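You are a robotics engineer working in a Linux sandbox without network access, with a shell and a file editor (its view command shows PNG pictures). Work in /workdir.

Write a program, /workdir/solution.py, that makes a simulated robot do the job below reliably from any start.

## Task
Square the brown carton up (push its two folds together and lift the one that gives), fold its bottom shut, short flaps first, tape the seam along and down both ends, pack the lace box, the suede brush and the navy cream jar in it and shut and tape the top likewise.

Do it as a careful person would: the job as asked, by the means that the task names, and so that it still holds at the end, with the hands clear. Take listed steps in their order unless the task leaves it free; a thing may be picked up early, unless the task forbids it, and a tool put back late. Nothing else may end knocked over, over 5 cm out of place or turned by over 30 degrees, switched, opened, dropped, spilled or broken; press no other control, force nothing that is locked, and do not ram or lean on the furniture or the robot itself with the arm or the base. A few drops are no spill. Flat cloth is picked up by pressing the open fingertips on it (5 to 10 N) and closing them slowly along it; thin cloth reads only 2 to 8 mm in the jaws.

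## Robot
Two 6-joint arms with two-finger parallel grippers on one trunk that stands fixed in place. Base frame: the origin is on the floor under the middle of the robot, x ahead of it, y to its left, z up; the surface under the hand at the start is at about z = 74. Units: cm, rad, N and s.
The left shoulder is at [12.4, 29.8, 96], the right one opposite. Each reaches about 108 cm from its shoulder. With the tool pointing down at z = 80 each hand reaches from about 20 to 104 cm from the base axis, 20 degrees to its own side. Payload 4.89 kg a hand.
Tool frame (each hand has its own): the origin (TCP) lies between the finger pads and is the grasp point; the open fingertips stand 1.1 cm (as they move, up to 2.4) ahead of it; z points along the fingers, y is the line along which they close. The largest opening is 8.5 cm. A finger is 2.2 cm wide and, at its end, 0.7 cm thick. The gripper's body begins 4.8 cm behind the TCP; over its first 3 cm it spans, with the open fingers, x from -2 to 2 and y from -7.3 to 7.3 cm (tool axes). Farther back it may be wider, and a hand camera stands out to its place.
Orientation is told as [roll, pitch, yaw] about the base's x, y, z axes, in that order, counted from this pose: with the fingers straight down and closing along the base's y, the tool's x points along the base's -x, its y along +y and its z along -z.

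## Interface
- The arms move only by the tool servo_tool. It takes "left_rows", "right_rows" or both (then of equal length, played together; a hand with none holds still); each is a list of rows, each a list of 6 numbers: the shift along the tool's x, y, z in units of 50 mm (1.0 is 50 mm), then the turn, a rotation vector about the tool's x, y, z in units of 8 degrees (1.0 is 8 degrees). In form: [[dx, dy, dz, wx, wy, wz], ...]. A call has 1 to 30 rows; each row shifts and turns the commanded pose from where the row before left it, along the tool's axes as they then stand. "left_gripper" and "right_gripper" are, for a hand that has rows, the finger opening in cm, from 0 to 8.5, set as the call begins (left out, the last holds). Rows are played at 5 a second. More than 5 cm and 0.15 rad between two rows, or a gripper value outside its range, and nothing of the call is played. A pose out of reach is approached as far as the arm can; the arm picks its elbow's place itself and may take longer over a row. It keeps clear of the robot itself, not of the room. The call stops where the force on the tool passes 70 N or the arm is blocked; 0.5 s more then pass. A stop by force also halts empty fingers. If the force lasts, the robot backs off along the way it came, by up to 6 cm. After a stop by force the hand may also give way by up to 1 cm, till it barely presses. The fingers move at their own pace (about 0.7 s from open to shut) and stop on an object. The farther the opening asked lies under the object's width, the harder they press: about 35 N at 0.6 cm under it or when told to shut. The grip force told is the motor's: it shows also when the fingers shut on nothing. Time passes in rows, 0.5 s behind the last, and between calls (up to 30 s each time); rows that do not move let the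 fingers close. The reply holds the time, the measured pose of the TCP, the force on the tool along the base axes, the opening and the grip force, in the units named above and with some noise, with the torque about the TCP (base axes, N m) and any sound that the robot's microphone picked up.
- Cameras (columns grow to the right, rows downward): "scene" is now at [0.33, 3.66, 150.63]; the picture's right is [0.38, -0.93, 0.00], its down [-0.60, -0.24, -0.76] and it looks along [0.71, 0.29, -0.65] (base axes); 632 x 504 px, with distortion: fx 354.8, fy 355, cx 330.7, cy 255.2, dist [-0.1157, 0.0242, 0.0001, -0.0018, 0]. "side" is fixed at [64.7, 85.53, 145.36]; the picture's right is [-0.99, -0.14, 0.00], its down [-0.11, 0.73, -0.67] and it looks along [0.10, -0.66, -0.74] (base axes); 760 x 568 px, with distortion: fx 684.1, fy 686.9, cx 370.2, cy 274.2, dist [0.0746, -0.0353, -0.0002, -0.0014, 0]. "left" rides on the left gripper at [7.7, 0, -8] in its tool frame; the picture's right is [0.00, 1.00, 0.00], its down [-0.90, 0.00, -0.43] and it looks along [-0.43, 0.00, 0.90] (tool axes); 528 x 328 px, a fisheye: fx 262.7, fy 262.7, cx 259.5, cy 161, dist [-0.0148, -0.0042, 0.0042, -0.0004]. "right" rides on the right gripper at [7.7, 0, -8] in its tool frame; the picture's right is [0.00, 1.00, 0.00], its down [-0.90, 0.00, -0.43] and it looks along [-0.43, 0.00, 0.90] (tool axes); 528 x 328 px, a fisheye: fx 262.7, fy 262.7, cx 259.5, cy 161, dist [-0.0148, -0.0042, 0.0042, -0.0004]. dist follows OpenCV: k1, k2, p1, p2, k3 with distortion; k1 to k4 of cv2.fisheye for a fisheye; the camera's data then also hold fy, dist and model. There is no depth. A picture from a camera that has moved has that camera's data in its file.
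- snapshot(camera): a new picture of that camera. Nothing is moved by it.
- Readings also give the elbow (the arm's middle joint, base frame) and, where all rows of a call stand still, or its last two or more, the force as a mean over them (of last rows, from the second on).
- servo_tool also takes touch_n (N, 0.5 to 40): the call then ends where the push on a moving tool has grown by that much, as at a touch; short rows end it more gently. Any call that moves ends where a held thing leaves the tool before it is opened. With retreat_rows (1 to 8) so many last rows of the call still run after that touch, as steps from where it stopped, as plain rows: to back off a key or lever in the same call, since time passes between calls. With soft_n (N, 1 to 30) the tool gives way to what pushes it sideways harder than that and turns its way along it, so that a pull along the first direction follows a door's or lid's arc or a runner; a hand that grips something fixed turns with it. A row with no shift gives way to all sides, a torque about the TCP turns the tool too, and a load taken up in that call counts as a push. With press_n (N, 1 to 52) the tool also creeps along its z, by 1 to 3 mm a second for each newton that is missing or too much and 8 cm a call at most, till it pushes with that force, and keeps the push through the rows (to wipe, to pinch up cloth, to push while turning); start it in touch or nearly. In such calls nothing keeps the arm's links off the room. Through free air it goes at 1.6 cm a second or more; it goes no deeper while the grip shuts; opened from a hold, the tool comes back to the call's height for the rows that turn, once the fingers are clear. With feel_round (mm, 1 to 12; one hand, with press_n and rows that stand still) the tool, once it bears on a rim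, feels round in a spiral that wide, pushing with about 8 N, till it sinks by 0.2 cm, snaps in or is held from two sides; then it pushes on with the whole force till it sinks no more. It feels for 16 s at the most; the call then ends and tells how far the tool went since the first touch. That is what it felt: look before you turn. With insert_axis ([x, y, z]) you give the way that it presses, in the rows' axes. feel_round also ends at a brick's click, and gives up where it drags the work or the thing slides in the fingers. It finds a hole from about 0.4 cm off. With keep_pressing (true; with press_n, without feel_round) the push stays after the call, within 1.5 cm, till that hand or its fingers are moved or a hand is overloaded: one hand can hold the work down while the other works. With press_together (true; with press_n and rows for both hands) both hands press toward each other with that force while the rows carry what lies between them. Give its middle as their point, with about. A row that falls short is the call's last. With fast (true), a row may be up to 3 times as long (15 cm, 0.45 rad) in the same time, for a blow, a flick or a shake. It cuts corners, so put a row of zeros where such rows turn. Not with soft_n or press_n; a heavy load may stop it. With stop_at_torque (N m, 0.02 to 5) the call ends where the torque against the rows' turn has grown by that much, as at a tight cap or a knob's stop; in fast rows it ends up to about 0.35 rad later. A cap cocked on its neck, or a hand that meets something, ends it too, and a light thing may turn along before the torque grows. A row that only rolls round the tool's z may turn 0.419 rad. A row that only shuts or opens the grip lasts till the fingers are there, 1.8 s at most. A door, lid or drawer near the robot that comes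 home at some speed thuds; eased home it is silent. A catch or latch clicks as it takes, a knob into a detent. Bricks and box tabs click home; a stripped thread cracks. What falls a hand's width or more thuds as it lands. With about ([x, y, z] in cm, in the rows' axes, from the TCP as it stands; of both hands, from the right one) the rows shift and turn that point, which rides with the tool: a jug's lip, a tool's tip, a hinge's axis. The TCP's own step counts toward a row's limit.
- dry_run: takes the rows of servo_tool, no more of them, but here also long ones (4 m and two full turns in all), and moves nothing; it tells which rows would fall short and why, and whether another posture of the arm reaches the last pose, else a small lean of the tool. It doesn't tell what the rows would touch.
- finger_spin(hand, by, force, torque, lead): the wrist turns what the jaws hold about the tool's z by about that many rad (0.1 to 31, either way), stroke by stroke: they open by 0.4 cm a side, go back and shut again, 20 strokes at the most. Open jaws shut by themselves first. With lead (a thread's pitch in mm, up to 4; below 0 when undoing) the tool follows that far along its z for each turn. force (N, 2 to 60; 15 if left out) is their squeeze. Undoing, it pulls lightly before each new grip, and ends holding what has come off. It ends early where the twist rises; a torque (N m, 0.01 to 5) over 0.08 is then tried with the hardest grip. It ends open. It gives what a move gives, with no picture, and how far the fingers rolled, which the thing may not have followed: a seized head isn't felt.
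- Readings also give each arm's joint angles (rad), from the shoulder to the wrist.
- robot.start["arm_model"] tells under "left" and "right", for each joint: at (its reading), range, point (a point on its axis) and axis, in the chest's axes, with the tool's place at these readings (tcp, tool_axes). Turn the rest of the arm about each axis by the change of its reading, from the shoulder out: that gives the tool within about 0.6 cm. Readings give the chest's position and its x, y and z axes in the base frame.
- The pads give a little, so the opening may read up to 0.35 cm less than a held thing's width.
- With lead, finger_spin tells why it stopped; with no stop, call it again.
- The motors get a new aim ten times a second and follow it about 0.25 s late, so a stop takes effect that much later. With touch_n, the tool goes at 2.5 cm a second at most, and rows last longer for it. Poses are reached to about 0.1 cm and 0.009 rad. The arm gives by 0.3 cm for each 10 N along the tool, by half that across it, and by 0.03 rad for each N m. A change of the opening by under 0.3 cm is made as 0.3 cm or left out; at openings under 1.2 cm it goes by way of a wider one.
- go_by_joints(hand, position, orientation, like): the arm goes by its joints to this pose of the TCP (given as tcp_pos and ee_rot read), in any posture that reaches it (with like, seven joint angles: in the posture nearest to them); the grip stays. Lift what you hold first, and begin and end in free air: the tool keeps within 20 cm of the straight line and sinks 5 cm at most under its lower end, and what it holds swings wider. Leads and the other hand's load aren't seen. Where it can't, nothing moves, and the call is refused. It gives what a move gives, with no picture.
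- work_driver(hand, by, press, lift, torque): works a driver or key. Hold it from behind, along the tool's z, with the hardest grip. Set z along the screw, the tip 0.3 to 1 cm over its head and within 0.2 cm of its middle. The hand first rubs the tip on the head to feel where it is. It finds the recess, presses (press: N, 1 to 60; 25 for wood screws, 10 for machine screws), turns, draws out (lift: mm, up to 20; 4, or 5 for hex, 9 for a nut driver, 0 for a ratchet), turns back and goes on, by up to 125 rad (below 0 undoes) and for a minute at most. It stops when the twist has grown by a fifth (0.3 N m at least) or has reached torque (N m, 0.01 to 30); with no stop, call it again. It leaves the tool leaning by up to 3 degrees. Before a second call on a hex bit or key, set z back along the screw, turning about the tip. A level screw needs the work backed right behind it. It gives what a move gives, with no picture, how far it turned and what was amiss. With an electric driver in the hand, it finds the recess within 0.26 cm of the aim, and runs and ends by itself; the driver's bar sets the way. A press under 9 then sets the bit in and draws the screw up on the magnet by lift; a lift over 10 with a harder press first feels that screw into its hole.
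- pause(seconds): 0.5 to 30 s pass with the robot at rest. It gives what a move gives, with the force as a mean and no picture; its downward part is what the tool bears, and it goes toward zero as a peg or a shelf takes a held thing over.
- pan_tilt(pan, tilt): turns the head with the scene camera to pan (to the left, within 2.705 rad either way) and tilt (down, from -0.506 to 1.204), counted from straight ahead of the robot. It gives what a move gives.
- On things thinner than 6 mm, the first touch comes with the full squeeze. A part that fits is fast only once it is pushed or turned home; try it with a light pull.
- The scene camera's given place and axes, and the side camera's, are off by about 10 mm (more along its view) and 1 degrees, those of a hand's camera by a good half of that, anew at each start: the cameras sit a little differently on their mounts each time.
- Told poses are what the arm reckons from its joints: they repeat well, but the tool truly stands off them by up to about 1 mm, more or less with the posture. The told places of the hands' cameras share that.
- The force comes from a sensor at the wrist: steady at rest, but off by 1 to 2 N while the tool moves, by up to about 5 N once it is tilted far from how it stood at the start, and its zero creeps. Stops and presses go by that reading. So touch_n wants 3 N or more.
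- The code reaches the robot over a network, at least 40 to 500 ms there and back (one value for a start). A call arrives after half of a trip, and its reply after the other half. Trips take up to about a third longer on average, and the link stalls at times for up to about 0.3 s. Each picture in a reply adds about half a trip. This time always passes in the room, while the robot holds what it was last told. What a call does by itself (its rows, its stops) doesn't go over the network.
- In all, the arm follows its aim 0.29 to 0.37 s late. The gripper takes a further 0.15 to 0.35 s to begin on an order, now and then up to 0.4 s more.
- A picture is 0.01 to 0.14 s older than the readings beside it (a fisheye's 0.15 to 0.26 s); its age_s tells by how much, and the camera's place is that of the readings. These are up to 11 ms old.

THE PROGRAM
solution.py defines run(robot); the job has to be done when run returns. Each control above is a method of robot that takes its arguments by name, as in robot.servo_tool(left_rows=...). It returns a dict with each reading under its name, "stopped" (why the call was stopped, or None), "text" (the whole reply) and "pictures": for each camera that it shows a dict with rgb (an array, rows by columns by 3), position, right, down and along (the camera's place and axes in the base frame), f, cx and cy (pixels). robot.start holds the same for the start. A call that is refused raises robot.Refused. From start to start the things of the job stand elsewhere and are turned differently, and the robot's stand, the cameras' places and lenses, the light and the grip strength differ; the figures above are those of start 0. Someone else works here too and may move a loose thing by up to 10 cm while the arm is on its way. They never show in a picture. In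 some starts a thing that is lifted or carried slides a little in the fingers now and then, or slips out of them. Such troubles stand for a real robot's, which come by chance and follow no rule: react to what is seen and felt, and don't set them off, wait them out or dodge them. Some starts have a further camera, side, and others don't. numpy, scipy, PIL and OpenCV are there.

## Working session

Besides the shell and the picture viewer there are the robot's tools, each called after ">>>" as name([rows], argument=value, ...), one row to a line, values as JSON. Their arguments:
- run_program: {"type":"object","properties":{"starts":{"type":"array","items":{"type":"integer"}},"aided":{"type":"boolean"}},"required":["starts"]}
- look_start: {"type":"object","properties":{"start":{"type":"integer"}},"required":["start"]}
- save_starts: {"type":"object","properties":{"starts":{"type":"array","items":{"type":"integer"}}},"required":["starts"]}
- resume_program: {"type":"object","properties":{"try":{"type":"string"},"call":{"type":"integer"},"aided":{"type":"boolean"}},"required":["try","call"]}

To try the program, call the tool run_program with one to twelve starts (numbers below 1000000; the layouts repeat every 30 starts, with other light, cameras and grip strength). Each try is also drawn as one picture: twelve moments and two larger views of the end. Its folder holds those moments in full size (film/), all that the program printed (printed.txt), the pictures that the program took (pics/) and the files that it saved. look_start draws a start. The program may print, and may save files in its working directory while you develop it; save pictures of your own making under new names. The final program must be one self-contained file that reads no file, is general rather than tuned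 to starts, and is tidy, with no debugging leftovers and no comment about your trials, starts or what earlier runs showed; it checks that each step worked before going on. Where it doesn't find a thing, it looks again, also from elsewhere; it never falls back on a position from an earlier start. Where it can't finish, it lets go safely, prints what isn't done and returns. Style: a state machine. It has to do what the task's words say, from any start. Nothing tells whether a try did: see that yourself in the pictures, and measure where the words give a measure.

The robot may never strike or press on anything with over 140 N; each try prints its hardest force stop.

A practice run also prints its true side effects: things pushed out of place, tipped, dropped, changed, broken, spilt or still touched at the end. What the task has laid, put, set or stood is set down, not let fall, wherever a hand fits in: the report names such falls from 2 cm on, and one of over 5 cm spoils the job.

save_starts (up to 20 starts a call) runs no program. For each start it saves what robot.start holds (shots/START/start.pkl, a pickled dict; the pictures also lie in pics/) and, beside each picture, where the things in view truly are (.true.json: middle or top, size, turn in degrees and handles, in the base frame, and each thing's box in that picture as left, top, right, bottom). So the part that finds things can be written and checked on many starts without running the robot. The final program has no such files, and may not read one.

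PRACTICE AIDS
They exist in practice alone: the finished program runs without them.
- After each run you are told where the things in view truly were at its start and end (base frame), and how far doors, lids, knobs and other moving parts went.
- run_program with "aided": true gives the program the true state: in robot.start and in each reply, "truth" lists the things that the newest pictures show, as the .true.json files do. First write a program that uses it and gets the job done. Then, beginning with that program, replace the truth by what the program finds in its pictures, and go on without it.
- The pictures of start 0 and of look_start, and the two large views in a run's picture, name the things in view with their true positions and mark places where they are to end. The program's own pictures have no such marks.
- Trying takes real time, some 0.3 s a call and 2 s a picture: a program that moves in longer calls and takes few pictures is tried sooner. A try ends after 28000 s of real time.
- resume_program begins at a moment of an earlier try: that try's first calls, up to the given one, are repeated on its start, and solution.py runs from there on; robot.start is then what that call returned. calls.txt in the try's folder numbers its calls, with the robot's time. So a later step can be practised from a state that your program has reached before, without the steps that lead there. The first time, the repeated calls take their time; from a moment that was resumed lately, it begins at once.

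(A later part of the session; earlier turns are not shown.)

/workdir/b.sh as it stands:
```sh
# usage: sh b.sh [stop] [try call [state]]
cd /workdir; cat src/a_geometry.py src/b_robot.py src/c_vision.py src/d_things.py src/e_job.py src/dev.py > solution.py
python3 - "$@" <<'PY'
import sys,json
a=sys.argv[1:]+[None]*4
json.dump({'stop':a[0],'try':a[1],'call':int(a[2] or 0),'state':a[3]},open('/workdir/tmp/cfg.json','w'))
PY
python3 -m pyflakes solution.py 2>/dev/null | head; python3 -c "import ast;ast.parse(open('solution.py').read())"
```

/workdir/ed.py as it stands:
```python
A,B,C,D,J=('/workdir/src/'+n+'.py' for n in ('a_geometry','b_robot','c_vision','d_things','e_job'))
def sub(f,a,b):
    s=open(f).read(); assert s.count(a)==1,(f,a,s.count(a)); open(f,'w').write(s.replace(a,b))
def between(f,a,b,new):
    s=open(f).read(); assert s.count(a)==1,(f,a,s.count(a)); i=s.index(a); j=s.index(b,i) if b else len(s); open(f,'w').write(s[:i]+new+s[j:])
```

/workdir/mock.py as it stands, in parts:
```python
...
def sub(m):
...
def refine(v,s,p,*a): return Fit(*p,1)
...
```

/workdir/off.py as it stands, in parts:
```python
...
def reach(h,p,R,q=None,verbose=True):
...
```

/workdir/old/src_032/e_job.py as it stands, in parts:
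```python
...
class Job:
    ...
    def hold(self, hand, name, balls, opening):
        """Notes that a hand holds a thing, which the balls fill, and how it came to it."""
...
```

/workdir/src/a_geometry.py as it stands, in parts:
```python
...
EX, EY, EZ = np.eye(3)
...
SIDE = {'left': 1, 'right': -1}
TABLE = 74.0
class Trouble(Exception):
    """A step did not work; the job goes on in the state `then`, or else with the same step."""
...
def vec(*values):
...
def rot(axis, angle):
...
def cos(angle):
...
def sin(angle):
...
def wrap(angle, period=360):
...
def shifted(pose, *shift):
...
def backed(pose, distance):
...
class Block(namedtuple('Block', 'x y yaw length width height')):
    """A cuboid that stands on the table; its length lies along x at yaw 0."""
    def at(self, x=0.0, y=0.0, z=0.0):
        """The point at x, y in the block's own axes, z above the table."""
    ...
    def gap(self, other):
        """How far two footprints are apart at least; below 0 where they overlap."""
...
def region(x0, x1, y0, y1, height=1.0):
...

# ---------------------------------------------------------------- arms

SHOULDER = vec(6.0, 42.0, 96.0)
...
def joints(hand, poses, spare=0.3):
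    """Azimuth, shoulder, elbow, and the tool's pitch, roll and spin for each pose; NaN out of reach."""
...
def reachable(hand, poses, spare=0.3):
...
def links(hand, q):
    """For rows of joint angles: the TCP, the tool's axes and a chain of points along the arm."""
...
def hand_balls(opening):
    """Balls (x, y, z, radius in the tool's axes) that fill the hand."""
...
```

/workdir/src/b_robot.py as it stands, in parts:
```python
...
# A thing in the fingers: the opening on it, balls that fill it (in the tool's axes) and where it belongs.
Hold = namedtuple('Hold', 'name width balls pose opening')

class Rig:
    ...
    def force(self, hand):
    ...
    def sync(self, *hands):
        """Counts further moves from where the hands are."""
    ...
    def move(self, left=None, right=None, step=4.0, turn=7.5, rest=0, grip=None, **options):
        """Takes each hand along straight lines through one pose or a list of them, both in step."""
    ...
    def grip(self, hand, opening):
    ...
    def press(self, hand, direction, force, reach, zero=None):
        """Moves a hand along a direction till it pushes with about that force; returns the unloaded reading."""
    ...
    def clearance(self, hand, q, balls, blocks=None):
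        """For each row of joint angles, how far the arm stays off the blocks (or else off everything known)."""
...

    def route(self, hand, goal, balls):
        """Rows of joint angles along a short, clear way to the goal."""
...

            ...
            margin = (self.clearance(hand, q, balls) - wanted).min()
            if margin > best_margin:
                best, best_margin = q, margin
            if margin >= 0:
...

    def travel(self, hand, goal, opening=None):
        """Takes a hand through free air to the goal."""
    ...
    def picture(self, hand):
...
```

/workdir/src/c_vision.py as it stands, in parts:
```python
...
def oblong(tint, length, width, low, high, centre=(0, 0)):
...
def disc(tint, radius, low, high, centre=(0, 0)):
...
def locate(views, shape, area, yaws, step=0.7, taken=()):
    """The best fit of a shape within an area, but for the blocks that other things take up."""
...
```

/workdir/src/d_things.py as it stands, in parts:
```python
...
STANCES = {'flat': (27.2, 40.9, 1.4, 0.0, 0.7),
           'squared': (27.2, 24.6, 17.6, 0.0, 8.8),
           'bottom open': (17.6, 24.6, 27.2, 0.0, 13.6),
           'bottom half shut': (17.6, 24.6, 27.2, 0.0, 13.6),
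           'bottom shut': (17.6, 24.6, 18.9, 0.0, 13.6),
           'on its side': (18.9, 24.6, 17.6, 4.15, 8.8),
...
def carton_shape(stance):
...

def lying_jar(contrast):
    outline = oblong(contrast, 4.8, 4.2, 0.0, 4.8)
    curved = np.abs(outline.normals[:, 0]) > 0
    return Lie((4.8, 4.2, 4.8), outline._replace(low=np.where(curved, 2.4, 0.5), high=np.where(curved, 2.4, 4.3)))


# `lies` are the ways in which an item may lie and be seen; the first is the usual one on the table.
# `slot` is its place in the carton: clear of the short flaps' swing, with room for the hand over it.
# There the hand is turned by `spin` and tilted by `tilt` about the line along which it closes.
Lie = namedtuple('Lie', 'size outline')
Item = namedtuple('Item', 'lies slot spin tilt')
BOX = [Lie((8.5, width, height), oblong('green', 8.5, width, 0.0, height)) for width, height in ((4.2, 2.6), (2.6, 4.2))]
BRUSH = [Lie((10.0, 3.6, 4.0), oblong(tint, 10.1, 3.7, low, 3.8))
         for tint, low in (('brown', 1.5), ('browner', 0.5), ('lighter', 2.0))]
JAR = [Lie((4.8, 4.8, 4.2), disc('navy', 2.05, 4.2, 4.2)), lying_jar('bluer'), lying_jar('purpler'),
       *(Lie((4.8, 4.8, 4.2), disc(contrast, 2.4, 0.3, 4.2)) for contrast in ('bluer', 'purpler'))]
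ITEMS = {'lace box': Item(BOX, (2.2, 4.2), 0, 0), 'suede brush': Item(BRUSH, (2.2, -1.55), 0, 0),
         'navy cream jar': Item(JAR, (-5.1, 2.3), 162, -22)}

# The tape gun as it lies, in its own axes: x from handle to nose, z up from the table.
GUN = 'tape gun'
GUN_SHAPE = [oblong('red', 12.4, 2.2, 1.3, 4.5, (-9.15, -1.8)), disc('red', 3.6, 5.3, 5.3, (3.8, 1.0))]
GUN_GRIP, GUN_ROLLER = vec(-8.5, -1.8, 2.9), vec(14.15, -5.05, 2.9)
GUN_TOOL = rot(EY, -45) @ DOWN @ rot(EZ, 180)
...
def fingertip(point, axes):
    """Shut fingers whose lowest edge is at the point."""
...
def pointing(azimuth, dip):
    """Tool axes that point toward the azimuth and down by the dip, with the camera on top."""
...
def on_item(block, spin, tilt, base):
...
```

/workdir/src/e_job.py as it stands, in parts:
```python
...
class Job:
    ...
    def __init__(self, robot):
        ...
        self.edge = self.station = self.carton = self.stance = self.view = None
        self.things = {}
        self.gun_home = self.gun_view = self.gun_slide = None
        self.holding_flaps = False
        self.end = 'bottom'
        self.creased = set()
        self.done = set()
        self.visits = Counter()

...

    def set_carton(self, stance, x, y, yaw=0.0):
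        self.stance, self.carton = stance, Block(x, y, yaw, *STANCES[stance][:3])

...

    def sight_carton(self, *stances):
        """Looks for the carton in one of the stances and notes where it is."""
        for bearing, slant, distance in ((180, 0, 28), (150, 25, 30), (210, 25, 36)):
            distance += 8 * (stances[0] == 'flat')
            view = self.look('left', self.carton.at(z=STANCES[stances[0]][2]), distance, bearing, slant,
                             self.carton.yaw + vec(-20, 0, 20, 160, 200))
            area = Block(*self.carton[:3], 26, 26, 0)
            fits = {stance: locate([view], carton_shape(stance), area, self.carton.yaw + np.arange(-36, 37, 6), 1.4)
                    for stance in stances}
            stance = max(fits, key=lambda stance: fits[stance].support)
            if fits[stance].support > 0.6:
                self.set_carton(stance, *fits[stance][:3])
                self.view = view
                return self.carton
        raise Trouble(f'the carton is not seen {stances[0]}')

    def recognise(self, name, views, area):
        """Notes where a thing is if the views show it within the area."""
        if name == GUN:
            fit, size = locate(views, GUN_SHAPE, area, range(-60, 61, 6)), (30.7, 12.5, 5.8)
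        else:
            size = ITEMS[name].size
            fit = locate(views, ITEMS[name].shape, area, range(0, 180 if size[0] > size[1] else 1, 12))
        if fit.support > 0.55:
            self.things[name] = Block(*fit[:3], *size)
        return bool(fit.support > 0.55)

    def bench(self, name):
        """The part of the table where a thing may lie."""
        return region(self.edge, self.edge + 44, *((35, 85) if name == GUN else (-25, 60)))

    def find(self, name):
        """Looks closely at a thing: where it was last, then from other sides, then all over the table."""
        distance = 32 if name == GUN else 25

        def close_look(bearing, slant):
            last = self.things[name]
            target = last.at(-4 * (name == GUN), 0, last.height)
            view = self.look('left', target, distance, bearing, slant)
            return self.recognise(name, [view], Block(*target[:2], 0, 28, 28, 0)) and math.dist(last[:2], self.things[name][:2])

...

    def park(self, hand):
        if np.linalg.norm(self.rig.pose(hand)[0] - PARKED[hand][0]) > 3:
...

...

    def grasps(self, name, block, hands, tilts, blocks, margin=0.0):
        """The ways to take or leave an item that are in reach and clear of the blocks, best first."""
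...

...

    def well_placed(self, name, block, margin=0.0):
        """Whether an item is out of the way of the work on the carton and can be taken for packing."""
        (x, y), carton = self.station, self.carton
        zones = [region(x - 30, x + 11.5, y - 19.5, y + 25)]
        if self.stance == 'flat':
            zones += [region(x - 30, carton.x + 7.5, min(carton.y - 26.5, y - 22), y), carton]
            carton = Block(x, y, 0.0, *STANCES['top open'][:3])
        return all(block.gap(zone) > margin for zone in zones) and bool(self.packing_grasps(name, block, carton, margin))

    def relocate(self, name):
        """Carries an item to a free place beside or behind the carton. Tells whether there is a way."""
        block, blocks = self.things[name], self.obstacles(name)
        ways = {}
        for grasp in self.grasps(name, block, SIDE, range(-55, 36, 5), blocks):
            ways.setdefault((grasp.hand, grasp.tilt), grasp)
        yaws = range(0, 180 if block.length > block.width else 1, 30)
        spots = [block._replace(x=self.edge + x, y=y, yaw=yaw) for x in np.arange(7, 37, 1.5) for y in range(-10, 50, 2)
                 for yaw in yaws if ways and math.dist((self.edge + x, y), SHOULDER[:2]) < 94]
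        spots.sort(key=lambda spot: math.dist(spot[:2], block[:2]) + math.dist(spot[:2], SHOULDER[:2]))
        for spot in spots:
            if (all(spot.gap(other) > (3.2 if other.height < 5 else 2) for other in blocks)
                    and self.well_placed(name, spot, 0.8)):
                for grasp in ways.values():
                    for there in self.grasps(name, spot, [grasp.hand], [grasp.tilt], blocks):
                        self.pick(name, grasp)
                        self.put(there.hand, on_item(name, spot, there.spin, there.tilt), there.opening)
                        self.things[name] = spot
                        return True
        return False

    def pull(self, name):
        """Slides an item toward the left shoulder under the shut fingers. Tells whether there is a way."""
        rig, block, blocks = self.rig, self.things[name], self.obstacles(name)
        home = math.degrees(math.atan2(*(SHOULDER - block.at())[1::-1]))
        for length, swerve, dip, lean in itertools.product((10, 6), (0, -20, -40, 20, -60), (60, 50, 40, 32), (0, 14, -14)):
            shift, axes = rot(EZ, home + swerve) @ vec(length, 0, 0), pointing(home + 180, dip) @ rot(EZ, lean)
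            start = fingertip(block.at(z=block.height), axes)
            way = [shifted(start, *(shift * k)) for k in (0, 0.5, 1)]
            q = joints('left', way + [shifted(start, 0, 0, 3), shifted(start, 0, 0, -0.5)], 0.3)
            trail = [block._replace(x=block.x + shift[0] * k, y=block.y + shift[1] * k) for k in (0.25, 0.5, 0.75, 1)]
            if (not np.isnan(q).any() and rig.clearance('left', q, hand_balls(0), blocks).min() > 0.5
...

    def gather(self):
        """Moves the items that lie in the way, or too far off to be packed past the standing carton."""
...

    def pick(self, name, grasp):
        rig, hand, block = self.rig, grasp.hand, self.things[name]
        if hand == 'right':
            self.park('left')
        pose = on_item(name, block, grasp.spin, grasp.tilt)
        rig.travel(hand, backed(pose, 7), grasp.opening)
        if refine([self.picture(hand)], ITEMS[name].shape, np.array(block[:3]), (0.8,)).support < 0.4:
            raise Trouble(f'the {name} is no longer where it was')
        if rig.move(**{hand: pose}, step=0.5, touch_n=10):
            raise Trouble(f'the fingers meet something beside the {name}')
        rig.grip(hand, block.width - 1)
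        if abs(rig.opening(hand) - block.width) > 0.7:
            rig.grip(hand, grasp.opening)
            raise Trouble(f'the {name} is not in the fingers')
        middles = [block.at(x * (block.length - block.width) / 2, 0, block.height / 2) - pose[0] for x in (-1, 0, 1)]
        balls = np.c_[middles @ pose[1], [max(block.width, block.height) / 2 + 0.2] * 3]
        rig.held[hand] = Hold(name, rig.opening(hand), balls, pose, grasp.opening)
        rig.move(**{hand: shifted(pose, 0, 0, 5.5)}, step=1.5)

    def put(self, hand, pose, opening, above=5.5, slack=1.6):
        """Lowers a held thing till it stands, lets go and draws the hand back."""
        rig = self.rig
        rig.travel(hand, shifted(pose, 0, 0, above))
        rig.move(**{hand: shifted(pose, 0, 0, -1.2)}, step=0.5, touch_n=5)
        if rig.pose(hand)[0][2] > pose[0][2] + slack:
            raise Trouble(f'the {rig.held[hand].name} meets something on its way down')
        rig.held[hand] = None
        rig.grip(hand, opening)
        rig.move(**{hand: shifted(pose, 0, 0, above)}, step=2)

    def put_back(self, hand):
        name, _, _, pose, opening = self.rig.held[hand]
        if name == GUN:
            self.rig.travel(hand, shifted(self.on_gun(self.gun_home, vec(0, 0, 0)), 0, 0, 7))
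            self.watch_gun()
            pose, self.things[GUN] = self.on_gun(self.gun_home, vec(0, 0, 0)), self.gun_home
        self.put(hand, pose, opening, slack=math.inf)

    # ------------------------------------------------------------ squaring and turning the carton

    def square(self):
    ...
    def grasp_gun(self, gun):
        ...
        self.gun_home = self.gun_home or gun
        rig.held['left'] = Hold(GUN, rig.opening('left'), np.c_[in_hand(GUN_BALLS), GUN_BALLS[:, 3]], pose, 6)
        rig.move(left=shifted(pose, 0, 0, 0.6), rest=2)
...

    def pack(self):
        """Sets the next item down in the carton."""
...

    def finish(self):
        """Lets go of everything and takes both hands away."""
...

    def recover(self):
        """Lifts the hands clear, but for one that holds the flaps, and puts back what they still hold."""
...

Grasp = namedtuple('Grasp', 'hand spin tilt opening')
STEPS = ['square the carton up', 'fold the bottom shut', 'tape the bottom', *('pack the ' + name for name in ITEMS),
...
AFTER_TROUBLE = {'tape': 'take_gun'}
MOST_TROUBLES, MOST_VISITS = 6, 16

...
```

```bash
cd /workdir; cat > tmp/e2.py <<'E'
from ed import *
between(D,"def lying_jar(","# The tape gun as it lies",'''def lying_jar(contrast):
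    outline = oblong(contrast, 4.8, 4.2, 0.0, 4.8)
    curved = np.abs(outline.normals[:, 0]) > 0
    return outline._replace(low=np.where(curved, 2.4, 0.5), high=np.where(curved, 2.4, 4.3))


# `lies` are the ways in which an item may lie and be seen; the first is the usual one on the table.
# `slot` is its place in the carton: clear of the short flaps' swing, with room for the hand over it.
# There the hand is turned by `spin` and tilted by `tilt` about the line along which it closes.
Item = namedtuple('Item', 'lies slot spin tilt')
Lie = namedtuple('Lie', 'size shape yaws', defaults=[range(0, 180, 12)])
BOX = [Lie((8.5, width, height), [oblong('green', 8.5, width, 0.0, height)])
       for width, height in ((4.2, 2.6), (2.6, 4.2))]
BRUSH = [Lie((10.0, 3.6, 4.0), [oblong(tint, 10.1, 3.7, low, 3.8)])
         for tint, low in (('brown', 1.5), ('browner', 0.5), ('lighter', 2.0))]
JAR = [Lie((4.8, 4.8, 4.2), [disc('navy', 2.05, 4.2, 4.2)], [0]),
       *(Lie((4.8, 4.5, 4.8), [lying_jar(contrast)]) for contrast in ('bluer', 'purpler')),
       *(Lie((4.8, 4.8, 4.2), [disc(contrast, 2.4, 0.3, 4.2)], [0]) for contrast in ('bluer', 'purpler'))]
ITEMS = {'lace box': Item(BOX, (2.2, 4.2), 0, 0), 'suede brush': Item(BRUSH, (2.2, -1.55), 0, 0),
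         'navy cream jar': Item(JAR, (-5.1, 2.3), 162, -22)}

''')
sub(D,"""GUN_GRIP, GUN_ROLLER =""","""GUN_LIE = Lie((30.7, 12.5, 5.8), GUN_SHAPE, range(-60, 61, 6))
GUN_GRIP, GUN_ROLLER =""")
sub(D,"""def lying_jar(""","""def walls(carton):
    return [Block(*carton.at(x, y)[:2], carton.yaw, length, width, carton.height) for side in (1, -1)
            for x, y, length, width in ((8.7 * side, 0, 0.4, 24.6), (0, 12.2 * side, 17.6, 0.4))]


def lying_jar(""")
# ---- rig
sub(B,"Hold = namedtuple('Hold', 'name width balls pose opening')","Hold = namedtuple('Hold', 'name width balls pose opening headroom')")
sub(B,"""    def route(self, hand""",'''    def clearances(self, hand, ways, opening, blocks, spare):
        """For equally long lists of poses, how far the empty arm stays off the blocks; -inf out of reach."""
        q = joints(hand, [pose for way in ways for pose in way], spare).reshape(len(ways), -1, 6)
        gaps, reached = np.full(len(ways), -np.inf), ~np.isnan(q).any((1, 2))
        if reached.any():
            along = self.clearance(hand, q[reached].reshape(-1, 6), hand_balls(opening), blocks)
            gaps[reached] = along.reshape(reached.sum(), -1).min(1)
        return gaps

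    def route(self, hand''')
sub(B,"""            if margin > best_margin:
""","""            if self.held[hand]:  # a load is not swung back over the table's edge
                x = links(hand, q)[0][:, 0]
                margin = min(margin, (x.min() - min(x[0], x[-1]) + 2) / 20)
            if margin > best_margin:
""")
# ---- job
sub(J,"""        self.things = {}
""","""        self.things, self.shapes, self.fallen = {}, {}, set()
""")
sub(J,"""    def set_carton(self""",'''    def inside(self, block):
        return self.stance == 'top open' and self.carton.distance(block.at(z=5)) < 0

    def base(self, block):
        """How thick the card is that an item lies on."""
        return 0.6 if self.inside(block) else 1.2 * (self.stance == 'flat' and block.gap(self.carton) < -0.5)

    def headroom(self, block):
        """How far a hand has to rise from an item before it can travel."""
        return 21 if self.inside(block) else 5.5

    def around(self, name, block):
        """What a hand has to keep clear of at an item."""
        return self.obstacles('carton', name) + walls(self.carton) if self.inside(block) else self.obstacles(name)

    def set_carton(self''')
between(J,"    def sight_carton(self","    def park(self",'''    def sight_carton(self, *stances):
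        """Looks for the carton in one of the stances and notes where it is."""
        last = self.carton
        for bearing, slant, distance in ((180, 0, 28), (150, 25, 30), (210, 25, 36)):
            distance += 8 * (stances[0] == 'flat')
            view = self.look('left', last.at(z=STANCES[stances[0]][2]), distance, bearing, slant,
                             last.yaw + vec(-20, 0, 20, 160, 200))
            area, yaws = last._replace(length=26, width=26), last.yaw + np.arange(-36, 37, 6)
            fits = {stance: locate([view], carton_shape(stance), area, yaws, 1.4) for stance in stances}
            stance, fit = max(fits.items(), key=lambda pair: pair[1].support)
            unmoved = stance == self.stance and math.dist(fit[:2], last[:2]) < 1 and abs(fit.yaw - last.yaw) < 4
            if fit.support > (0.4 if unmoved and slant else 0.6):  # bent flaps spoil a part of the outline
                self.set_carton(stance, *fit[:3])
                self.view = view
                return self.carton
        raise Trouble(f'the carton is not seen {stances[0]}')

    def recognise(self, name, views, area):
        """Notes where a thing is, and how it lies, if the views show it within the area."""
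        lies, taken = [GUN_LIE] if name == GUN else ITEMS[name].lies[:1], []
        if name in ITEMS and (name in self.fallen or area is self.carton):
            lies, taken = ITEMS[name].lies, [self.things[other] for other in ITEMS if other != name]
        fits = [locate(views, lie.shape, area, lie.yaws, taken=taken) for lie in lies]
        merits = [fit.support - 0.15 * (index > 0) for index, fit in enumerate(fits)]
        best = int(np.argmax(merits))
        if merits[best] > 0.55:
            self.things[name], self.shapes[name] = Block(*fits[best][:3], *lies[best].size), lies[best].shape
        return bool(merits[best] > 0.55)

    def bench(self, name):
        """The part of the table where a thing may lie."""
        return region(self.edge, self.edge + 44, *((35, 85) if name == GUN else (-25, 60)))

    def find(self, name):
        """Looks closely at a thing: where it was last, then from other sides, then all over the table."""
        def look_into_carton(bearing, slant):
            view = self.look('left', self.carton.at(z=self.carton.height), 21, bearing, slant / 2.5)
            return self.recognise(name, [view], self.carton)

        def seen_closely(bearing, slant, again=True):
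            last = self.things[name]
            if self.inside(last):
                return look_into_carton(bearing, slant)
            target = last.at(-4 * (name == GUN), 0, last.height)
            view = self.look('left', target, 32 if name == GUN else 25, bearing, slant)
            if not self.recognise(name, [view], Block(*target[:2], 0, 28, 28, 0)):
                return False
            return not again or math.dist(last[:2], self.things[name][:2]) < 4 or seen_closely(180, 0, False)

        if name in self.things and any(seen_closely(*way) for way in ((180, 0), (120, 25), (240, 25))):
            return self.things[name]
        if name in ITEMS and self.stance == 'top open' and look_into_carton(180, 0):
            return self.things[name]
        for x, y in ((12, 0), (30, 5), (30, 35), (15, 58)):
            view = self.look('left', vec(self.edge + x, y, TABLE), 36)
            if self.recognise(name, [view], self.bench(name)) and seen_closely(180, 0, False):
                return self.things[name]
        raise Trouble(f'the {name} is not found')

''')
between(J,"    def grasps(self","    def well_placed(",'''    def way_in(self, block, pose):
        """The poses that lead to an item: along the fingers or, into the carton, straight down."""
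        if self.inside(block):
            return [shifted(pose, 0, 0, up) for up in (self.headroom(block), 15, 11, 8, 5, 2.5, 0)]
        return [backed(pose, back) for back in (7, 3, 0)]

    def grasps(self, block, hands, tilts, blocks, margin=0.0):
        """The ways to take or leave an item that are in reach and clear of the blocks, best first."""
        spins = range(0, 360, 15 if block.length == block.width else 90 if block.length < 5 else 180)
        options, found = list(itertools.product(spins, tilts)), {}
        poses = [on_item(block, spin, tilt, self.base(block)) for spin, tilt in options]
        ways = [self.way_in(block, pose) + [shifted(pose, 0, 0, 5.5)] for pose in poses]
        for hand, play in itertools.product(hands, (2.8, 1.4, 0.9)[:2 + self.inside(block)]):
            gaps, heights = (self.rig.clearances(hand, ways, block.width + play, solids, 0.5 + margin)
                             for solids in (blocks, [TABLETOP]))
            for index in np.flatnonzero(np.minimum(gaps - margin / 2, heights) > 0.2):
                grasp = Grasp(hand, *options[index], block.width + play)
                wrist = joints(hand, [poses[index]])[0, 5]
                cost = abs(grasp.tilt) / 20 + 0.3 * abs(wrist) - play + 0.5 * (hand == 'right') - min(gaps[index], 2)
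                found.setdefault(grasp[:3], (cost, grasp))
        return [grasp for _, grasp in sorted(found.values())]

    def packing_grasps(self, name, block, margin=0.0):
        """The ways to take an item when its turn comes, with the open carton standing by."""
        carton = Block(*self.station, 0.0, *STANCES['top open'][:3]) if self.stance == 'flat' else self.carton
        earlier = list(ITEMS)[:list(ITEMS).index(name)]
        blocks = self.obstacles('carton', name, *earlier) + [carton._replace(length=19.5, width=26.5)]
        blocks = self.around(name, block) if self.inside(block) else blocks
        return self.grasps(block, ['left'], [ITEMS[name].tilt], blocks, margin)

''')
between(J,"    def well_placed(","    def gather(",'''    def well_placed(self, name, block, margin=0.0):
        """Whether an item is out of the way of the work on the carton and can be taken for packing."""
        x, y = self.station
        zones = [region(x - 30, x + 11.5, y - 19.5, y + 25)]
        if self.stance == 'flat':
            zones += [region(x - 30, self.carton.x + 7.5, min(self.carton.y - 26.5, y - 22), y), self.carton]
        return all(block.gap(zone) > margin for zone in zones) and bool(self.packing_grasps(name, block, margin))

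    def relocate(self, name):
        """Carries an item to a free place beside or behind the carton. Tells whether there is a way."""
        block, blocks = self.things[name], self.obstacles(name)
        ways = {}
        for grasp in self.grasps(block, SIDE, range(-55, 36, 5), blocks):
            ways.setdefault((grasp.hand, grasp.tilt), grasp)
        yaws = range(0, 180 if block.length > block.width else 1, 30)
        spots = [block._replace(x=x, y=y, yaw=yaw) for x in self.edge + np.arange(7, 37, 1.5) for y in range(-10, 50, 2)
                 for yaw in yaws if ways and math.dist((x, y), SHOULDER[:2]) < 94]
        spots.sort(key=lambda spot: math.dist(spot[:2], block[:2]) + math.dist(spot[:2], SHOULDER[:2]))
        for spot in spots:
            if (all(spot.gap(other) > (3.2 if other.height < 5 else 2) for other in blocks)
                    and self.well_placed(name, spot, 0.8)):
                for grasp in ways.values():
                    for there in self.grasps(spot, [grasp.hand], [grasp.tilt], blocks):
                        self.pick(name, grasp)
                        self.put(there.hand, on_item(spot, there.spin, there.tilt, 0), there.opening)
                        self.things[name] = spot
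                        return True
        return False

    def pull_ends(self, name, block, blocks):
        """The places that an item can be slid to, those where it can be taken first."""
        goal = self.slot(name)[:2] if self.inside(block) else SHOULDER[:2]
        ends = []
        for length, bearing in itertools.product((10, 6, 3), range(0, 360, 20)):
            trail = [block._replace(x=block.x + k * length * cos(bearing), y=block.y + k * length * sin(bearing))
                     for k in (0.3, 0.55, 0.8, 1)]
            if trail[-1].x > self.edge + 5 and all(part.gap(other) > min(0.3, block.gap(other))
                                                    for part in trail for other in blocks):
                stuck, off = not self.packing_grasps(name, trail[-1], 0.6), math.dist(trail[-1][:2], goal)
                if not stuck or off < math.dist(block[:2], goal) - 1.5:
                    ends.append((stuck, off, trail[-1]))
        return [end for _, _, end in sorted(ends)]

    def pull(self, name):
        """Slides an item under the shut fingers toward a place where it can be taken. Tells whether there is a way."""
        rig, block = self.rig, self.things[name]
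        blocks, spare = self.around(name, block), (block.length - block.width) / 2
        outward = math.degrees(math.atan2(*(block.at() - SHOULDER)[1::-1]))
        starts = [fingertip(block.at(along, 0, self.base(block) + block.height),
                            pointing(outward + swerve, dip) @ rot(EZ, spin))
                  for along in {0: 0, 1: spare, 2: -spare}.values() for swerve in (0, 30, -30, 60, -60, 90, -90, 135, -135, 180)
                  for dip in (60, 75, 50, 40, 32, 22) for spin in (0, 14, -14, 90, -90, 180)]
        rises = np.linspace(0, self.headroom(block) - 2, 7)
        gaps = rig.clearances('left', [[shifted(start, 0, 0, up) for up in rises] for start in starts], 0, blocks, 0.4)
        starts = [start for start, gap in zip(starts, gaps) if gap > 0.4]
        for end in self.pull_ends(name, block, blocks) if starts else []:
            shift = end.at() - block.at()
            ways = [[shifted(start, *shift / 2)] + [shifted(start, *shift[:2], up) for up in rises] for start in starts]
            for index in np.flatnonzero(rig.clearances('left', ways, 0, blocks + [TABLETOP], 0.4) > 0.4):
                start = starts[index]
                rig.travel('left', shifted(start, 0, 0, rises[-1]), 0)
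                rig.move(left=shifted(start, 0, 0, 0.8), step=0.5, touch_n=6)
                rig.move(left=shifted(rig.aim['left'], 0, 0, 0.3), rest=3)
                rig.press('left', -EZ, 4.5, 2.5, rig.force('left'))
                rig.move(left=shifted(rig.aim['left'], *shift), step=0.8, rest=2)
                self.things[name] = end
                rig.move(left=ways[index][-1], step=2)
                rig.grip('left', 8.5)
                return True
        return False

''')
sub(J,"{0: 0, 1: spare, 2: -spare}.values()","(0, spare, -spare)")
between(J,"    def pick(self","    # ------------------------------------------------------------ squaring",'''    def pick(self, name, grasp):
        rig, hand, block = self.rig, grasp.hand, self.things[name]
        if hand == 'right':
            self.park('left')
        pose, headroom = on_item(block, grasp.spin, grasp.tilt, self.base(block)), self.headroom(block)
        rig.travel(hand, self.way_in(block, pose)[0], grasp.opening)
        if refine([self.picture(hand)], self.shapes[name], np.array(block[:3]), (0.8,)).support < 0.4:
            raise Trouble(f'the {name} is no longer where it was')
        if rig.move(**{hand: pose}, step=0.5, touch_n=10):
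            pose = shifted(rig.aim[hand], 0, 0, 0.5)
            if name not in self.fallen:  # one that has fallen may lie on top of something
                raise Trouble(f'the fingers meet something beside the {name}')
            rig.move(**{hand: pose})
        rig.grip(hand, min(block.width, block.height) - 1.2)
        if min(abs(rig.opening(hand) - size) for size in (block.width, block.height)) > 0.75:
            rig.grip(hand, grasp.opening)
            raise Trouble(f'the {name} is not in the fingers')
        middles = [block.at(x * (block.length - block.width) / 2, 0, self.base(block) + block.height / 2) - pose[0]
                   for x in (-1, 0, 1)]
        balls = np.c_[middles @ pose[1], [max(block.width, block.height) / 2 + 0.2] * 3]
        rig.held[hand] = Hold(name, rig.opening(hand), balls, pose, grasp.opening, headroom)
        rig.move(**{hand: shifted(pose, 0, 0, headroom)}, step=1.5)

    def put(self, hand, pose, opening, headroom=5.5, slack=1.6):
        """Lowers a held thing till it stands, lets go and draws the hand back."""
        rig = self.rig
        rig.travel(hand, shifted(pose, 0, 0, headroom))
        rig.move(**{hand: shifted(pose, 0, 0, -1.5)}, step=0.5, touch_n=5)
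        if rig.pose(hand)[0][2] > pose[0][2] + slack:
            raise Trouble(f'the {rig.held[hand].name} meets something on its way down')
        rig.held[hand] = None
        rig.grip(hand, opening)
        rig.move(**{hand: shifted(pose, 0, 0, headroom)}, step=2)

    def put_back(self, hand):
        name, _, _, pose, opening, headroom = self.rig.held[hand]
        if name == GUN:
            self.rig.travel(hand, shifted(self.on_gun(self.gun_home, vec(0, 0, 0)), 0, 0, 7))
            self.watch_gun()
            pose, self.things[GUN] = self.on_gun(self.gun_home, vec(0, 0, 0)), self.gun_home
        self.put(hand, pose, opening, headroom, math.inf)

''')
sub(J,"GUN_BALLS[:, 3]], pose, 6)","GUN_BALLS[:, 3]], pose, 6, 5.5)")
between(J,"    def pack(self","    def finish(",'''    def slot(self, name):
        x, y, _ = self.carton.at(*ITEMS[name].slot)
        return self.things[name]._replace(x=x, y=y, yaw=self.carton.yaw)

    def in_slot(self, name):
        block, slot = self.things[name], self.slot(name)
        return math.dist(block[:2], slot[:2]) < 1.3 and (block.length < 5 or abs(wrap(block.yaw - slot.yaw, 180)) < 15)

    def pack(self):
        """Sees that what is packed lies in its place, and sets the next item down in the carton."""
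        rig = self.rig
        self.park('right')
        carton = self.sight_carton('top open')
        for name in [name for name in ITEMS if self.inside(self.things[name])]:
            if self.recognise(name, [self.view], carton) and not self.in_slot(name):
                self.packed.discard(name)
        waiting = [name for name in ITEMS if name not in self.packed | self.loose]
        if not waiting:
            self.done |= {'pack the ' + name for name in ITEMS}
            return 'short_flaps'
        name = min(waiting, key=lambda name: any(self.slot(name).gap(self.things[other]) < -1 for other in ITEMS
                                                 if other != name))
        block, item = self.find(name), ITEMS[name]
        grasps = self.packing_grasps(name, block)
        self.visits[name] += self.inside(block)
        if self.inside(block) and (self.visits[name] > MOST_REPACKS or not (grasps or self.pull(name))):
            print(f'pack: the {name} stays as it lies in the carton')
            self.loose.add(name)
        elif grasps:
            self.pick(name, grasps[0])
            slot = self.slot(name)
            self.put('left', on_item(slot, item.spin, item.tilt, self.base(slot)), rig.held['left'].width + 1.1,
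                     self.headroom(slot))
            self.things[name] = slot
            self.packed.add(name)
            rig.grip('left', 8.5)
        elif not (self.inside(block) or self.relocate(name) or self.pull(name)):
            raise Trouble(f'there is no way to take the {name}')
        return 'pack'

''')
sub(J,"""        self.creased = set()
""","""        self.creased, self.packed, self.loose = set(), set(), set()
""")
between(J,"    def recover(self","Grasp = namedtuple",'''    def draw_back(self, hand):
        """Lifts a hand off the things on the table."""
        rig = self.rig
        rig.sync(hand)
        things = self.obstacles()[len(self.furniture):]
        for _ in range(8 if things else 0):
            steps = [shifted(rig.aim[hand], -back, 0, up) for back, up in ((0, 3), (2, 2), (3, 0))]
            steps = [step for step in steps if reachable(hand, [step], 0)]
            if not steps or rig.clearance(hand, joints(hand, [rig.aim[hand]], None), rig.balls(hand), things)[0] > 1.5:
                break
            rig.move(**{hand: steps[0]}, step=1.5)

    def recover(self):
        """Takes the hands clear, but for one that holds the flaps, and puts back what they still hold."""
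        rig = self.rig
        for hand in filter(rig.lost, SIDE):
            name, rig.held[hand] = rig.held[hand].name, None
            x, y, _ = rig.pose(hand)[0] + (12 * (name == GUN), 0, 0)
            self.things[name] = self.things[name]._replace(x=x, y=y)
            self.fallen.add(name)
        for hand in ['left'] if self.holding_flaps else SIDE:
            self.draw_back(hand)
        for hand in SIDE:
            if rig.held[hand]:
                self.put_back(hand)
        if not self.holding_flaps:
            try:
                self.park('right')
            except Trouble:
                self.park('left')
                self.park('right')


''')
sub(J,"MOST_TROUBLES, MOST_VISITS = 6, 16","MOST_TROUBLES, MOST_VISITS, MOST_REPACKS = 8, 24, 5")
sub(A,"""# ---------------------------------------------------------------- arms
""","""TABLETOP = region(0, 200, -90, 90, 0)


# ---------------------------------------------------------------- arms
""")
E
python3 tmp/e2.py; sh b.sh; cat mock.py; cat tmp/x6.py
```

```text
# kinematic mock: python3 mock.py [layouts] [stop state]
import sys,re,time,traceback,pickle
src=''.join(open(f'/workdir/src/{f}.py').read() for f in ('a_geometry','b_robot','c_vision','d_things','e_job'))
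IGN=['not between','has not opened','not in the fingers','no longer where','no tape comes','meets something on its way','no tape on']
def sub(m):
    return 'pass #' if any(k in m.group(0) for k in IGN) else m.group(0)
src=re.sub(r"raise Trouble\(.*",sub,src).replace('while squeeze() < 8 and','while False and').replace('if squeeze() < 8:','if False:')
open('/workdir/tmp/mock_src.py','w').write(src)
exec(compile(src,'/workdir/tmp/mock_src.py','exec'))
np.set_printoptions(precision=1,suppress=True,linewidth=170)
import truth as TR
class Mock:
    class Refused(Exception): pass
    def __init__(s):
        s.p={'left':(vec(44.5,46.9,100.7),DOWN),'right':(vec(60,-8,98.6),DOWN)}; s.o=dict(left=8.5,right=8.5); s.start=s.reply(); s.n=0; s.rows=0; s.warn={}
    def reply(s):
        r=dict(text='',stopped=None)
        for h in SIDE:
            r[h+'_tcp_pos']=s.p[h][0]; r[h+'_ee_rot']=Rotation.from_matrix(s.p[h][1]@DOWN.T).as_euler('xyz'); r[h+'_contact_force']=[0,0,0]; r[h+'_opening']=s.o[h]
        return r
    def w(s,what,val):
        who='>'.join('%s:%d'%(f.name,f.lineno) for f in traceback.extract_stack() if 'mock_src' in f.filename and f.name not in('work','play','move'))
        k=(what,s.job.end,who); s.warn[k]=min(s.warn.get(k,99),round(float(val),1))
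    def servo_tool(s,**kw):
        s.n+=1; n=max(len(kw.get(h+'_rows',[])) for h in SIDE); s.rows+=n
        for h in SIDE: s.o[h]=kw.get(h+'_gripper',s.o[h])
        for i in range(n):
            for h in SIDE:
                if h+'_rows' in kw:
                    r=np.array(kw[h+'_rows'][i]); p,R=s.p[h]
                    if np.linalg.norm(r[:3])>1 or np.linalg.norm(r[3:])*8>8.59: s.w('long row',0)
                    s.p[h]=p+R@r[:3]*5,R@Rotation.from_rotvec(r[3:]*8,degrees=True).as_matrix()
                    if not reachable(h,[s.p[h]],0):
                        q=joints(h,[s.p[h]],None)[0]; s.w('reach %s %s'%(h,'spin' if abs(q[5])>3.02 else 'roll' if abs(q[4])>1.37 else 'elbow' if q[2]>2.7 else 'span'),0)
            B={h:arm_balls(h,joints(h,[s.p[h]],None),s.job.rig.balls(h,s.o[h])) for h in SIDE}
            d=(np.linalg.norm(B['left'][0][0][:,None]-B['right'][0][0],axis=-1)-B['left'][1][:,None]-B['right'][1]).min()
            if d<1: s.w('arms',d)
            for h in SIDE:
                if h+'_rows' not in kw: continue
                c,r=B[h][0][0],B[h][1]
                for j,b in enumerate(s.job.furniture):
                    d=(b.distance(c)-r).min()
                    if d<(0.3 if j<4 else 4): s.w('furn%d '%j+h,d)
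                for nm,b in s.job.things.items():
                    if nm in [x.name for x in s.job.rig.held.values() if x]: continue
                    d=min((x.distance(c)-r).min() for x in (gun_blocks(b) if nm==GUN else [b]))
                    if d<0.2 and not any(f.name in('pick','put','pull','grasp_gun') for f in traceback.extract_stack()): s.w(nm+' '+h,d)
                big=r>1.9
                d=(region(s.job.edge,200,-90,90,0).distance(c[big])-r[big]).min()
                if d<0.3 and not s.job.rig.held[h]: s.w('table '+h,d)
                if s.job.carton is not None:
                    d=(s.job.carton.distance(c[r>3])-r[r>3]).min()
                    if d<0.3: s.w('carton '+h,d)
        return s.reply()
class FV:
    def likeness(s,t): return 0
    def sample(s,a,p): return np.ones(len(p)),np.ones(len(p),bool)

def layout(k):
    T=TR.truth(k); c,a=TR.flat(T)
    if np.isnan(a): c,a=(82,28),0
    return T,c,a
def make(k,E,mat=None,gun=None):
    T,c,a=layout(k); m=Mock(); job=m.job=Job(m)
    mat=1 if mat is None else mat
    job.edge=edge=E
    job.furniture=surroundings(E,mat)
    job.set_carton('flat',*c,a)
    for n in ITEMS: job.things[n]=Block(*T[n]['centre'][:2],T[n]['yaw'],*ITEMS[n].size)
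    g=T.get('red tape gun'); job.things[GUN]=Block(*(g['centre'][:2] if g else gun or (E+24,max(58,c[1]+30.5))),g['yaw'] if g else 10,30.7,12.5,5.8)
    job.station=work_place(E,mat)
    job.picture=lambda h:FV()
    def sight(*st):
        job.look('left',job.carton.at(z=STANCES[st[0]][2]),28+8*(st[0]=='flat'),180,0,job.carton.yaw + vec(-20, 0, 20, 160, 200)); job.view=FV(); return job.carton
    job.sight_carton=sight
    def find(n):
        b=job.things[n]; job.look('left',b.at(-4*(n==GUN),0,b.height),32 if n==GUN else 25,180,0); return b
    job.find=find
    return m,job
Rig.lost=lambda s,h:False
import os
SL=float(os.environ.get('SL',0))
def slide(*a): return np.zeros(3),rot(EY,SL+1e-9)
def refine(v,s,p,*a): return Fit(*p,1)
Rig.press=lambda s,h,d,f,r,zero=None: np.zeros(3)
def edge_of(k):
    T=TR.truth(k)
    return T
if __name__=='__main__':
    ks=[int(x) for x in sys.argv[1].split(',')] if sys.argv[1]!='all' else range(30)
    stop=sys.argv[2] if len(sys.argv)>2 else None
    ES=pickle.load(open('/workdir/tmp/edges.pkl','rb'))
    for k in ks:
        E,mat=ES[k]; m,job=make(k,E,mat); t=time.time(); state='align'; seq=[]
        for nm in ('relocate','pull'):
            def wr(n,f=getattr(job,nm),nm=nm):
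                t0=time.time(); r=f(n); seq.append('%s(%s)%s%s[%.0fs]'%(nm[:3],n.split()[-1],'' if r else '-',np.array(job.things[n][:3]) if r else '',time.time()-t0)); return r
            setattr(job,nm,wr)
        try:
            while state and state!=stop and len(seq)<40:
                if state not in('gather',) : seq.append(state[:3])
                state=getattr(job,state)()
        except Trouble as e: seq.append('TROUBLE '+str(e))
        print(k,'E',E,'st',job.station,' '.join(seq),'calls',m.n,'rows',m.rows,'%.0fs'%(time.time()-t))
        for key,v in m.warn.items(): print('     ',*key,v)

def _drop(job, name, pose, looks=((180, 0), (120, 25), (240, 25))):
    rig = job.rig
    b = job.find(name)
    g = job.packing_grasps(name, b, job.carton)[0]
    job.pick(name, g)
    rig.travel('left', shifted(pose, 0, 0, 3)); rig.move(left=pose, rest=2)
    rig.held['left'] = None
    rig.move(left=pose, rest=8, grip={'left': 8.5})
    rig.move(left=shifted(pose, 0, 0, 8))
    job.things[name] = b._replace(x=pose[0][0], y=pose[0][1])
    job.look('left', vec(*pose[0][:2], 76), 30)
    t = rig.robot.truth[name]; print(name, t)
    job.things[name] = b._replace(x=t['centre'][0], y=t['centre'][1])
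    for bearing, slant in looks:
        try: job.look('left', np.array(t['centre']), 25, bearing, slant)
        except Trouble as e: print(e)
def _pack(job):
    job.park('right'); job.sight_carton('top open')
    MODE = CFG['stop']
    if MODE == 'side':
        _drop(job, 'lace box', (vec(74, 44, 80.5), rot(EZ, -10) @ rot(EX, -77) @ DOWN))
        _drop(job, 'suede brush', (vec(84, 2, 81.5), rot(EY, -70) @ rot(EZ, 90) @ DOWN))
        _drop(job, 'navy cream jar', (vec(76, -9, 80), rot(EY, -75) @ DOWN))
    if MODE == 'over':
        _drop(job, 'suede brush', (vec(84, 2, 79.5), rot(EY, -60) @ rot(EZ, 90) @ DOWN))
        _drop(job, 'navy cream jar', (vec(78, -8, 86), pointing(-10, -30)))
        _drop(job, 'lace box', (vec(90, 44, 84), rot(EZ, 20) @ rot(EY, -65) @ rot(EZ, -90) @ DOWN))
    if MODE == 'in':
        c = job.carton
        _drop(job, 'navy cream jar', (c.at(-2, 3, 24), rot(EY, 20) @ DOWN), [(180, 0)])
        _drop(job, 'suede brush', (c.at(3, -8, 24), rot(EZ, 30) @ rot(EX, 30) @ DOWN), [(180, 0)])
        _drop(job, 'lace box', (c.at(6, 7, 24), rot(EZ, -20) @ DOWN), [(180, 0)])
    raise _Stop
Job.pack = _pack
```

```bash
cd /workdir; python3 - <<'E'
s=open('mock.py').read()
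s=s.replace("*ITEMS[n].size)","*ITEMS[n].lies[0].size); job.shapes[n]=None")
s=s.replace("""        b=job.things[n]; job.look(""","""        b=job.things[n]
        if job.inside(b): job.look('left',job.carton.at(z=job.carton.height),21,180,0); return b
        job.look(""")
s=s.replace("    job.find=find\n","    job.find=find; job.recognise=lambda *a: False\n")
open('mock.py','w').write(s)
E
(time python3 mock.py 0,1,2,3,4,5,6,7,8,9,10,11,12,13,14 > tmp/ma.txt 2>&1) 2>&1 | grep real & python3 mock.py 15,16,17,18,19,20,21,22,23,24,25,26,27,28,29 > tmp/mb.txt 2>&1; wait; cat tmp/ma.txt tmp/mb.txt | grep -v carton | sed -E 's/squ sta sho lon tak tap ret ins lay set/../; s/sho lon tak tap ret ins fin/OK/' | cut -c1-200 | head -90
```

```text
real	4m30.863s
0 E 58.7 st [69.2 32. ] ali ali rel(jar)[85.2 14.   0. ][1s] rel(box)-[0s] pul(box)[90.2 20.8 95. ][1s] .. pac pac pac pac OK calls 239 rows 2563 17s
      tape gun left bottom square:1125 -0.7
      tape gun left bottom square:1127 -0.7
      tape gun left bottom square:1144 -0.6
1 E 63.7 st [74.2 27.7] ali ali rel(jar)[70.7 -2.   0. ][1s] rel(box)-[0s] pul(box)[91.   5.7 54. ][1s] rel(box)[88.7 10.  90. ][1s] .. pac pac pac pac OK calls 250 rows 2625 18s
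2 E 63.7 st [74.2 27.7] ali ali rel(jar)[70.7 -2.   0. ][1s] rel(brush)[82.7  0.   0. ][0s] rel(box)-[0s] pul(box)[ 90.2   4.1 -88. ][1s] rel(box)[88.7 10.  90. ][1s] .. pac pac pac pac OK calls 263 r
3 E 63.7 st [74.2 27.7] ali ali rel(jar)[90.2 10.   0. ][1s] rel(box)[91.7 18.   0. ][2s] .. pac pac pac pac OK calls 243 rows 2660 19s
4 E 63.7 st [74.2 27.7] ali ali rel(jar)[70.7 -2.   0. ][1s] rel(box)[90.2 12.  90. ][0s] .. pac pac pac pac OK calls 243 rows 2600 17s
5 E 63.7 st [74.2 27.7] ali ali rel(jar)[70.7 -2.   0. ][1s] rel(box)[91.7 16.  30. ][2s] .. pac pac pac pac OK calls 246 rows 2693 17s
6 E 58.7 st [69.2 30. ] ali ali rel(jar)[65.7 -2.   0. ][1s] rel(box)[ 89.7   8.  120. ][1s] .. pac pac pac pac OK calls 238 rows 2573 19s
      arms top tape:1349 0.4
      arms top tape:1365>roll:1359 0.7
7 E 68.7 st [79.2 22.4] ali ali rel(jar)[98.2 24.   0. ][2s] rel(brush)[75.7 -6.  60. ][1s] rel(box)-[0s] pul(box)[  95.4    7.5 -177. ][1s] rel(box)[93.7 38.  90. ][3s] .. pac pac pac pac OK calls 26
      furn2 left bottom gather:1062>relocate:1009>put:1097 0.2
      furn2 left bottom gather:1062>relocate:1009>put:1101>grip:252 0.2
8 E 63.7 st [74.2 27.7] ali ali rel(brush)[82.7  2.   0. ][1s] rel(box)[88.7 12.  90. ][1s] .. pac pac pac pac OK calls 242 rows 2612 17s
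9 E 68.7 st [79.2 22.4] ali ali rel(jar)[98.2 24.   0. ][1s] rel(brush)[75.7 -6.  60. ][1s] rel(box)[93.7 38.  90. ][3s] .. pac pac pac pac OK calls 259 rows 2947 21s
      furn2 left bottom gather:1062>relocate:1009>put:1097 0.0
      furn2 left bottom gather:1062>relocate:1009>put:1101>grip:252 0.0
10 E 63.7 st [74.2 27.7] ali ali rel(jar)[70.7 -2.   0. ][1s] rel(box)[88.7 10.  90. ][1s] .. pac pac pac pac OK calls 241 rows 2577 16s
11 E 58.7 st [69.2 32. ] ali ali rel(jar)[74.7  4.   0. ][1s] rel(box)-[0s] pul(box)[  90.5   11.8 -124. ][2s] .. pac pac pac pac OK calls 239 rows 2621 19s
12 E 63.7 st [74.2 27.7] ali ali rel(jar)[91.7  8.   0. ][1s] rel(brush)[70.7 -2.  60. ][1s] rel(box)[91.7 16.   0. ][3s] .. pac pac pac pac OK calls 255 rows 2757 20s
      furn2 left bottom gather:1062>relocate:1009>put:1097 -0.0
      furn2 left bottom gather:1062>relocate:1009>put:1101>grip:252 -0.0
13 E 58.7 st [69.2 32. ] ali ali rel(jar)[74.7  8.   0. ][1s] rel(box)[ 86.7  22.  150. ][2s] .. pac pac pac pac OK calls 241 rows 2657 18s
      furn5 left bottom return_gun:1388>put_back:1107>travel:345 2.8
14 E 58.7 st [69.2 32. ] ali ali rel(jar)[85.2 18.   0. ][1s] .. pac pac pac TROUBLE the left hand finds no clear way to [64. 34. 99.] calls 154 rows 1685 11s
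15 E 58.7 st [69.2 30. ] ali ali rel(jar)[67.2  0.   0. ][1s] rel(box)[89.7 10.   0. ][0s] .. pac pac pac pac OK calls 243 rows 2629 18s
      arms top tape:1349 0.4
      arms top tape:1365>roll:1359 0.7
16 E 63.7 st [74.2 27.7] ali ali rel(jar)[91.7 20.   0. ][2s] rel(box)[90.2 10.  90. ][1s] .. pac pac pac TROUBLE the left hand finds no clear way to [69. 30. 99.] calls 169 rows 1830 15s
17 E 58.7 st [69.2 32. ] ali ali rel(jar)[85.2 14.   0. ][1s] rel(box)[86.7 24.  30. ][2s] .. pac pac pac pac OK calls 239 rows 2586 18s
      furn0 left bottom gather:1062>relocate:1008>pick:1091 -1.5
      furn0 left bottom gather:1062>relocate:1009>put:1096>travel:345 -0.7
18 E 63.7 st [74.2 27.7] ali ali rel(jar)[90.2 10.   0. ][1s] rel(brush)[79.7  0.  30. ][0s] rel(box)[91.7 18.   0. ][2s] .. pac pac pac pac OK calls 254 rows 2740 18s
19 E 63.7 st [74.2 27.7] ali ali rel(jar)[70.7 -2.   0. ][1s] rel(box)[88.7 10.  90. ][1s] .. pac pac pac pac OK calls 242 rows 2615 16s
20 E 63.7 st [74.2 27.7] ali ali rel(jar)[79.7  2.   0. ][1s] rel(brush)[70.7 -4.  90. ][1s] rel(box)[88.7  6.  90. ][1s] .. pac pac pac pac OK calls 253 rows 2681 16s
21 E 58.7 st [69.2 32. ] ali ali rel(jar)[85.2 12.   0. ][1s] rel(box)[86.7 22.  30. ][4s] .. pac pac pac pac OK calls 242 rows 2605 23s
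22 E 63.7 st [74.2 27.7] ali ali rel(jar)[88.7  4.   0. ][1s] rel(box)[78.2  0.  30. ][1s] rel(brush)-[0s] pul(brush)[93.2 11.7 84. ][2s] rel(brush)[91.7 14.   0. ][1s] .. pac pac pac pac OK calls 265
23 E 58.7 st [69.2 32. ] ali ali rel(jar)[74.7  4.   0. ][1s] rel(box)-[0s] pul(box)[ 92.8  16.2 -77. ][1s] .. pac pac pac pac OK calls 237 rows 2548 19s
24 E 58.7 st [69.2 30. ] ali ali rel(jar)[65.7 -2.   0. ][1s] rel(box)[ 88.2   6.  120. ][2s] .. pac pac pac pac OK calls 240 rows 2582 20s
      furn1 left bottom gather:1062>relocate:1008>pick:1078 0.2
      furn1 left bottom gather:1062>relocate:1008>pick:1085>grip:252 0.2
      furn0 left bottom gather:1062>relocate:1008>pick:1091 -0.8
      furn1 left bottom gather:1062>relocate:1008>pick:1091 0.2
      furn0 left bottom gather:1062>relocate:1009>put:1096>travel:345 -0.2
      arms top tape:1349 0.4
      arms top tape:1365>roll:1359 0.7
25 E 63.7 st [74.2 27.7] ali ali rel(jar)[70.7 -2.   0. ][1s] rel(box)-[0s] pul(box)[90.7 10.  73. ][2s] .. pac pac pac pac OK calls 241 rows 2582 20s
26 E 58.7 st [69.2 30. ] ali ali rel(brush)[85.2  0.  90. ][0s] rel(box)-[0s] pul(box)[ 86.6  11.3 100. ][3s] .. pac pac pac pac OK calls 241 rows 2718 20s
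      arms top tape:1349 0.4
      arms top tape:1365>roll:1359 0.7
27 E 63.7 st [74.2 27.7] ali ali rel(jar)[90.2 10.   0. ][1s] rel(box)[91.7 18.   0. ][2s] .. pac pac pac pac OK calls 243 rows 2652 16s
28 E 58.7 st [69.2 30. ] ali ali rel(box)[ 86.7   8.  150. ][1s] .. pac pac pac pac OK calls 229 rows 2500 14s
      tape gun left bottom square:1125 -0.1
      tape gun left bottom square:1127 -0.1
      tape gun left bottom square:1144 0.1
      arms top tape:1349 0.4
      arms top tape:1365>roll:1359 0.7
29 E 63.7 st [74.2 27.7] ali ali rel(brush)[85.7  4.  30. ][0s] rel(box)-[0s] pul(box)[ 93.6   5.7 100. ][2s] rel(box)-[0s] pul(box)[ 91.9  15.6 100. ][1s] .. pac TROUBLE the left hand finds no clear 
```

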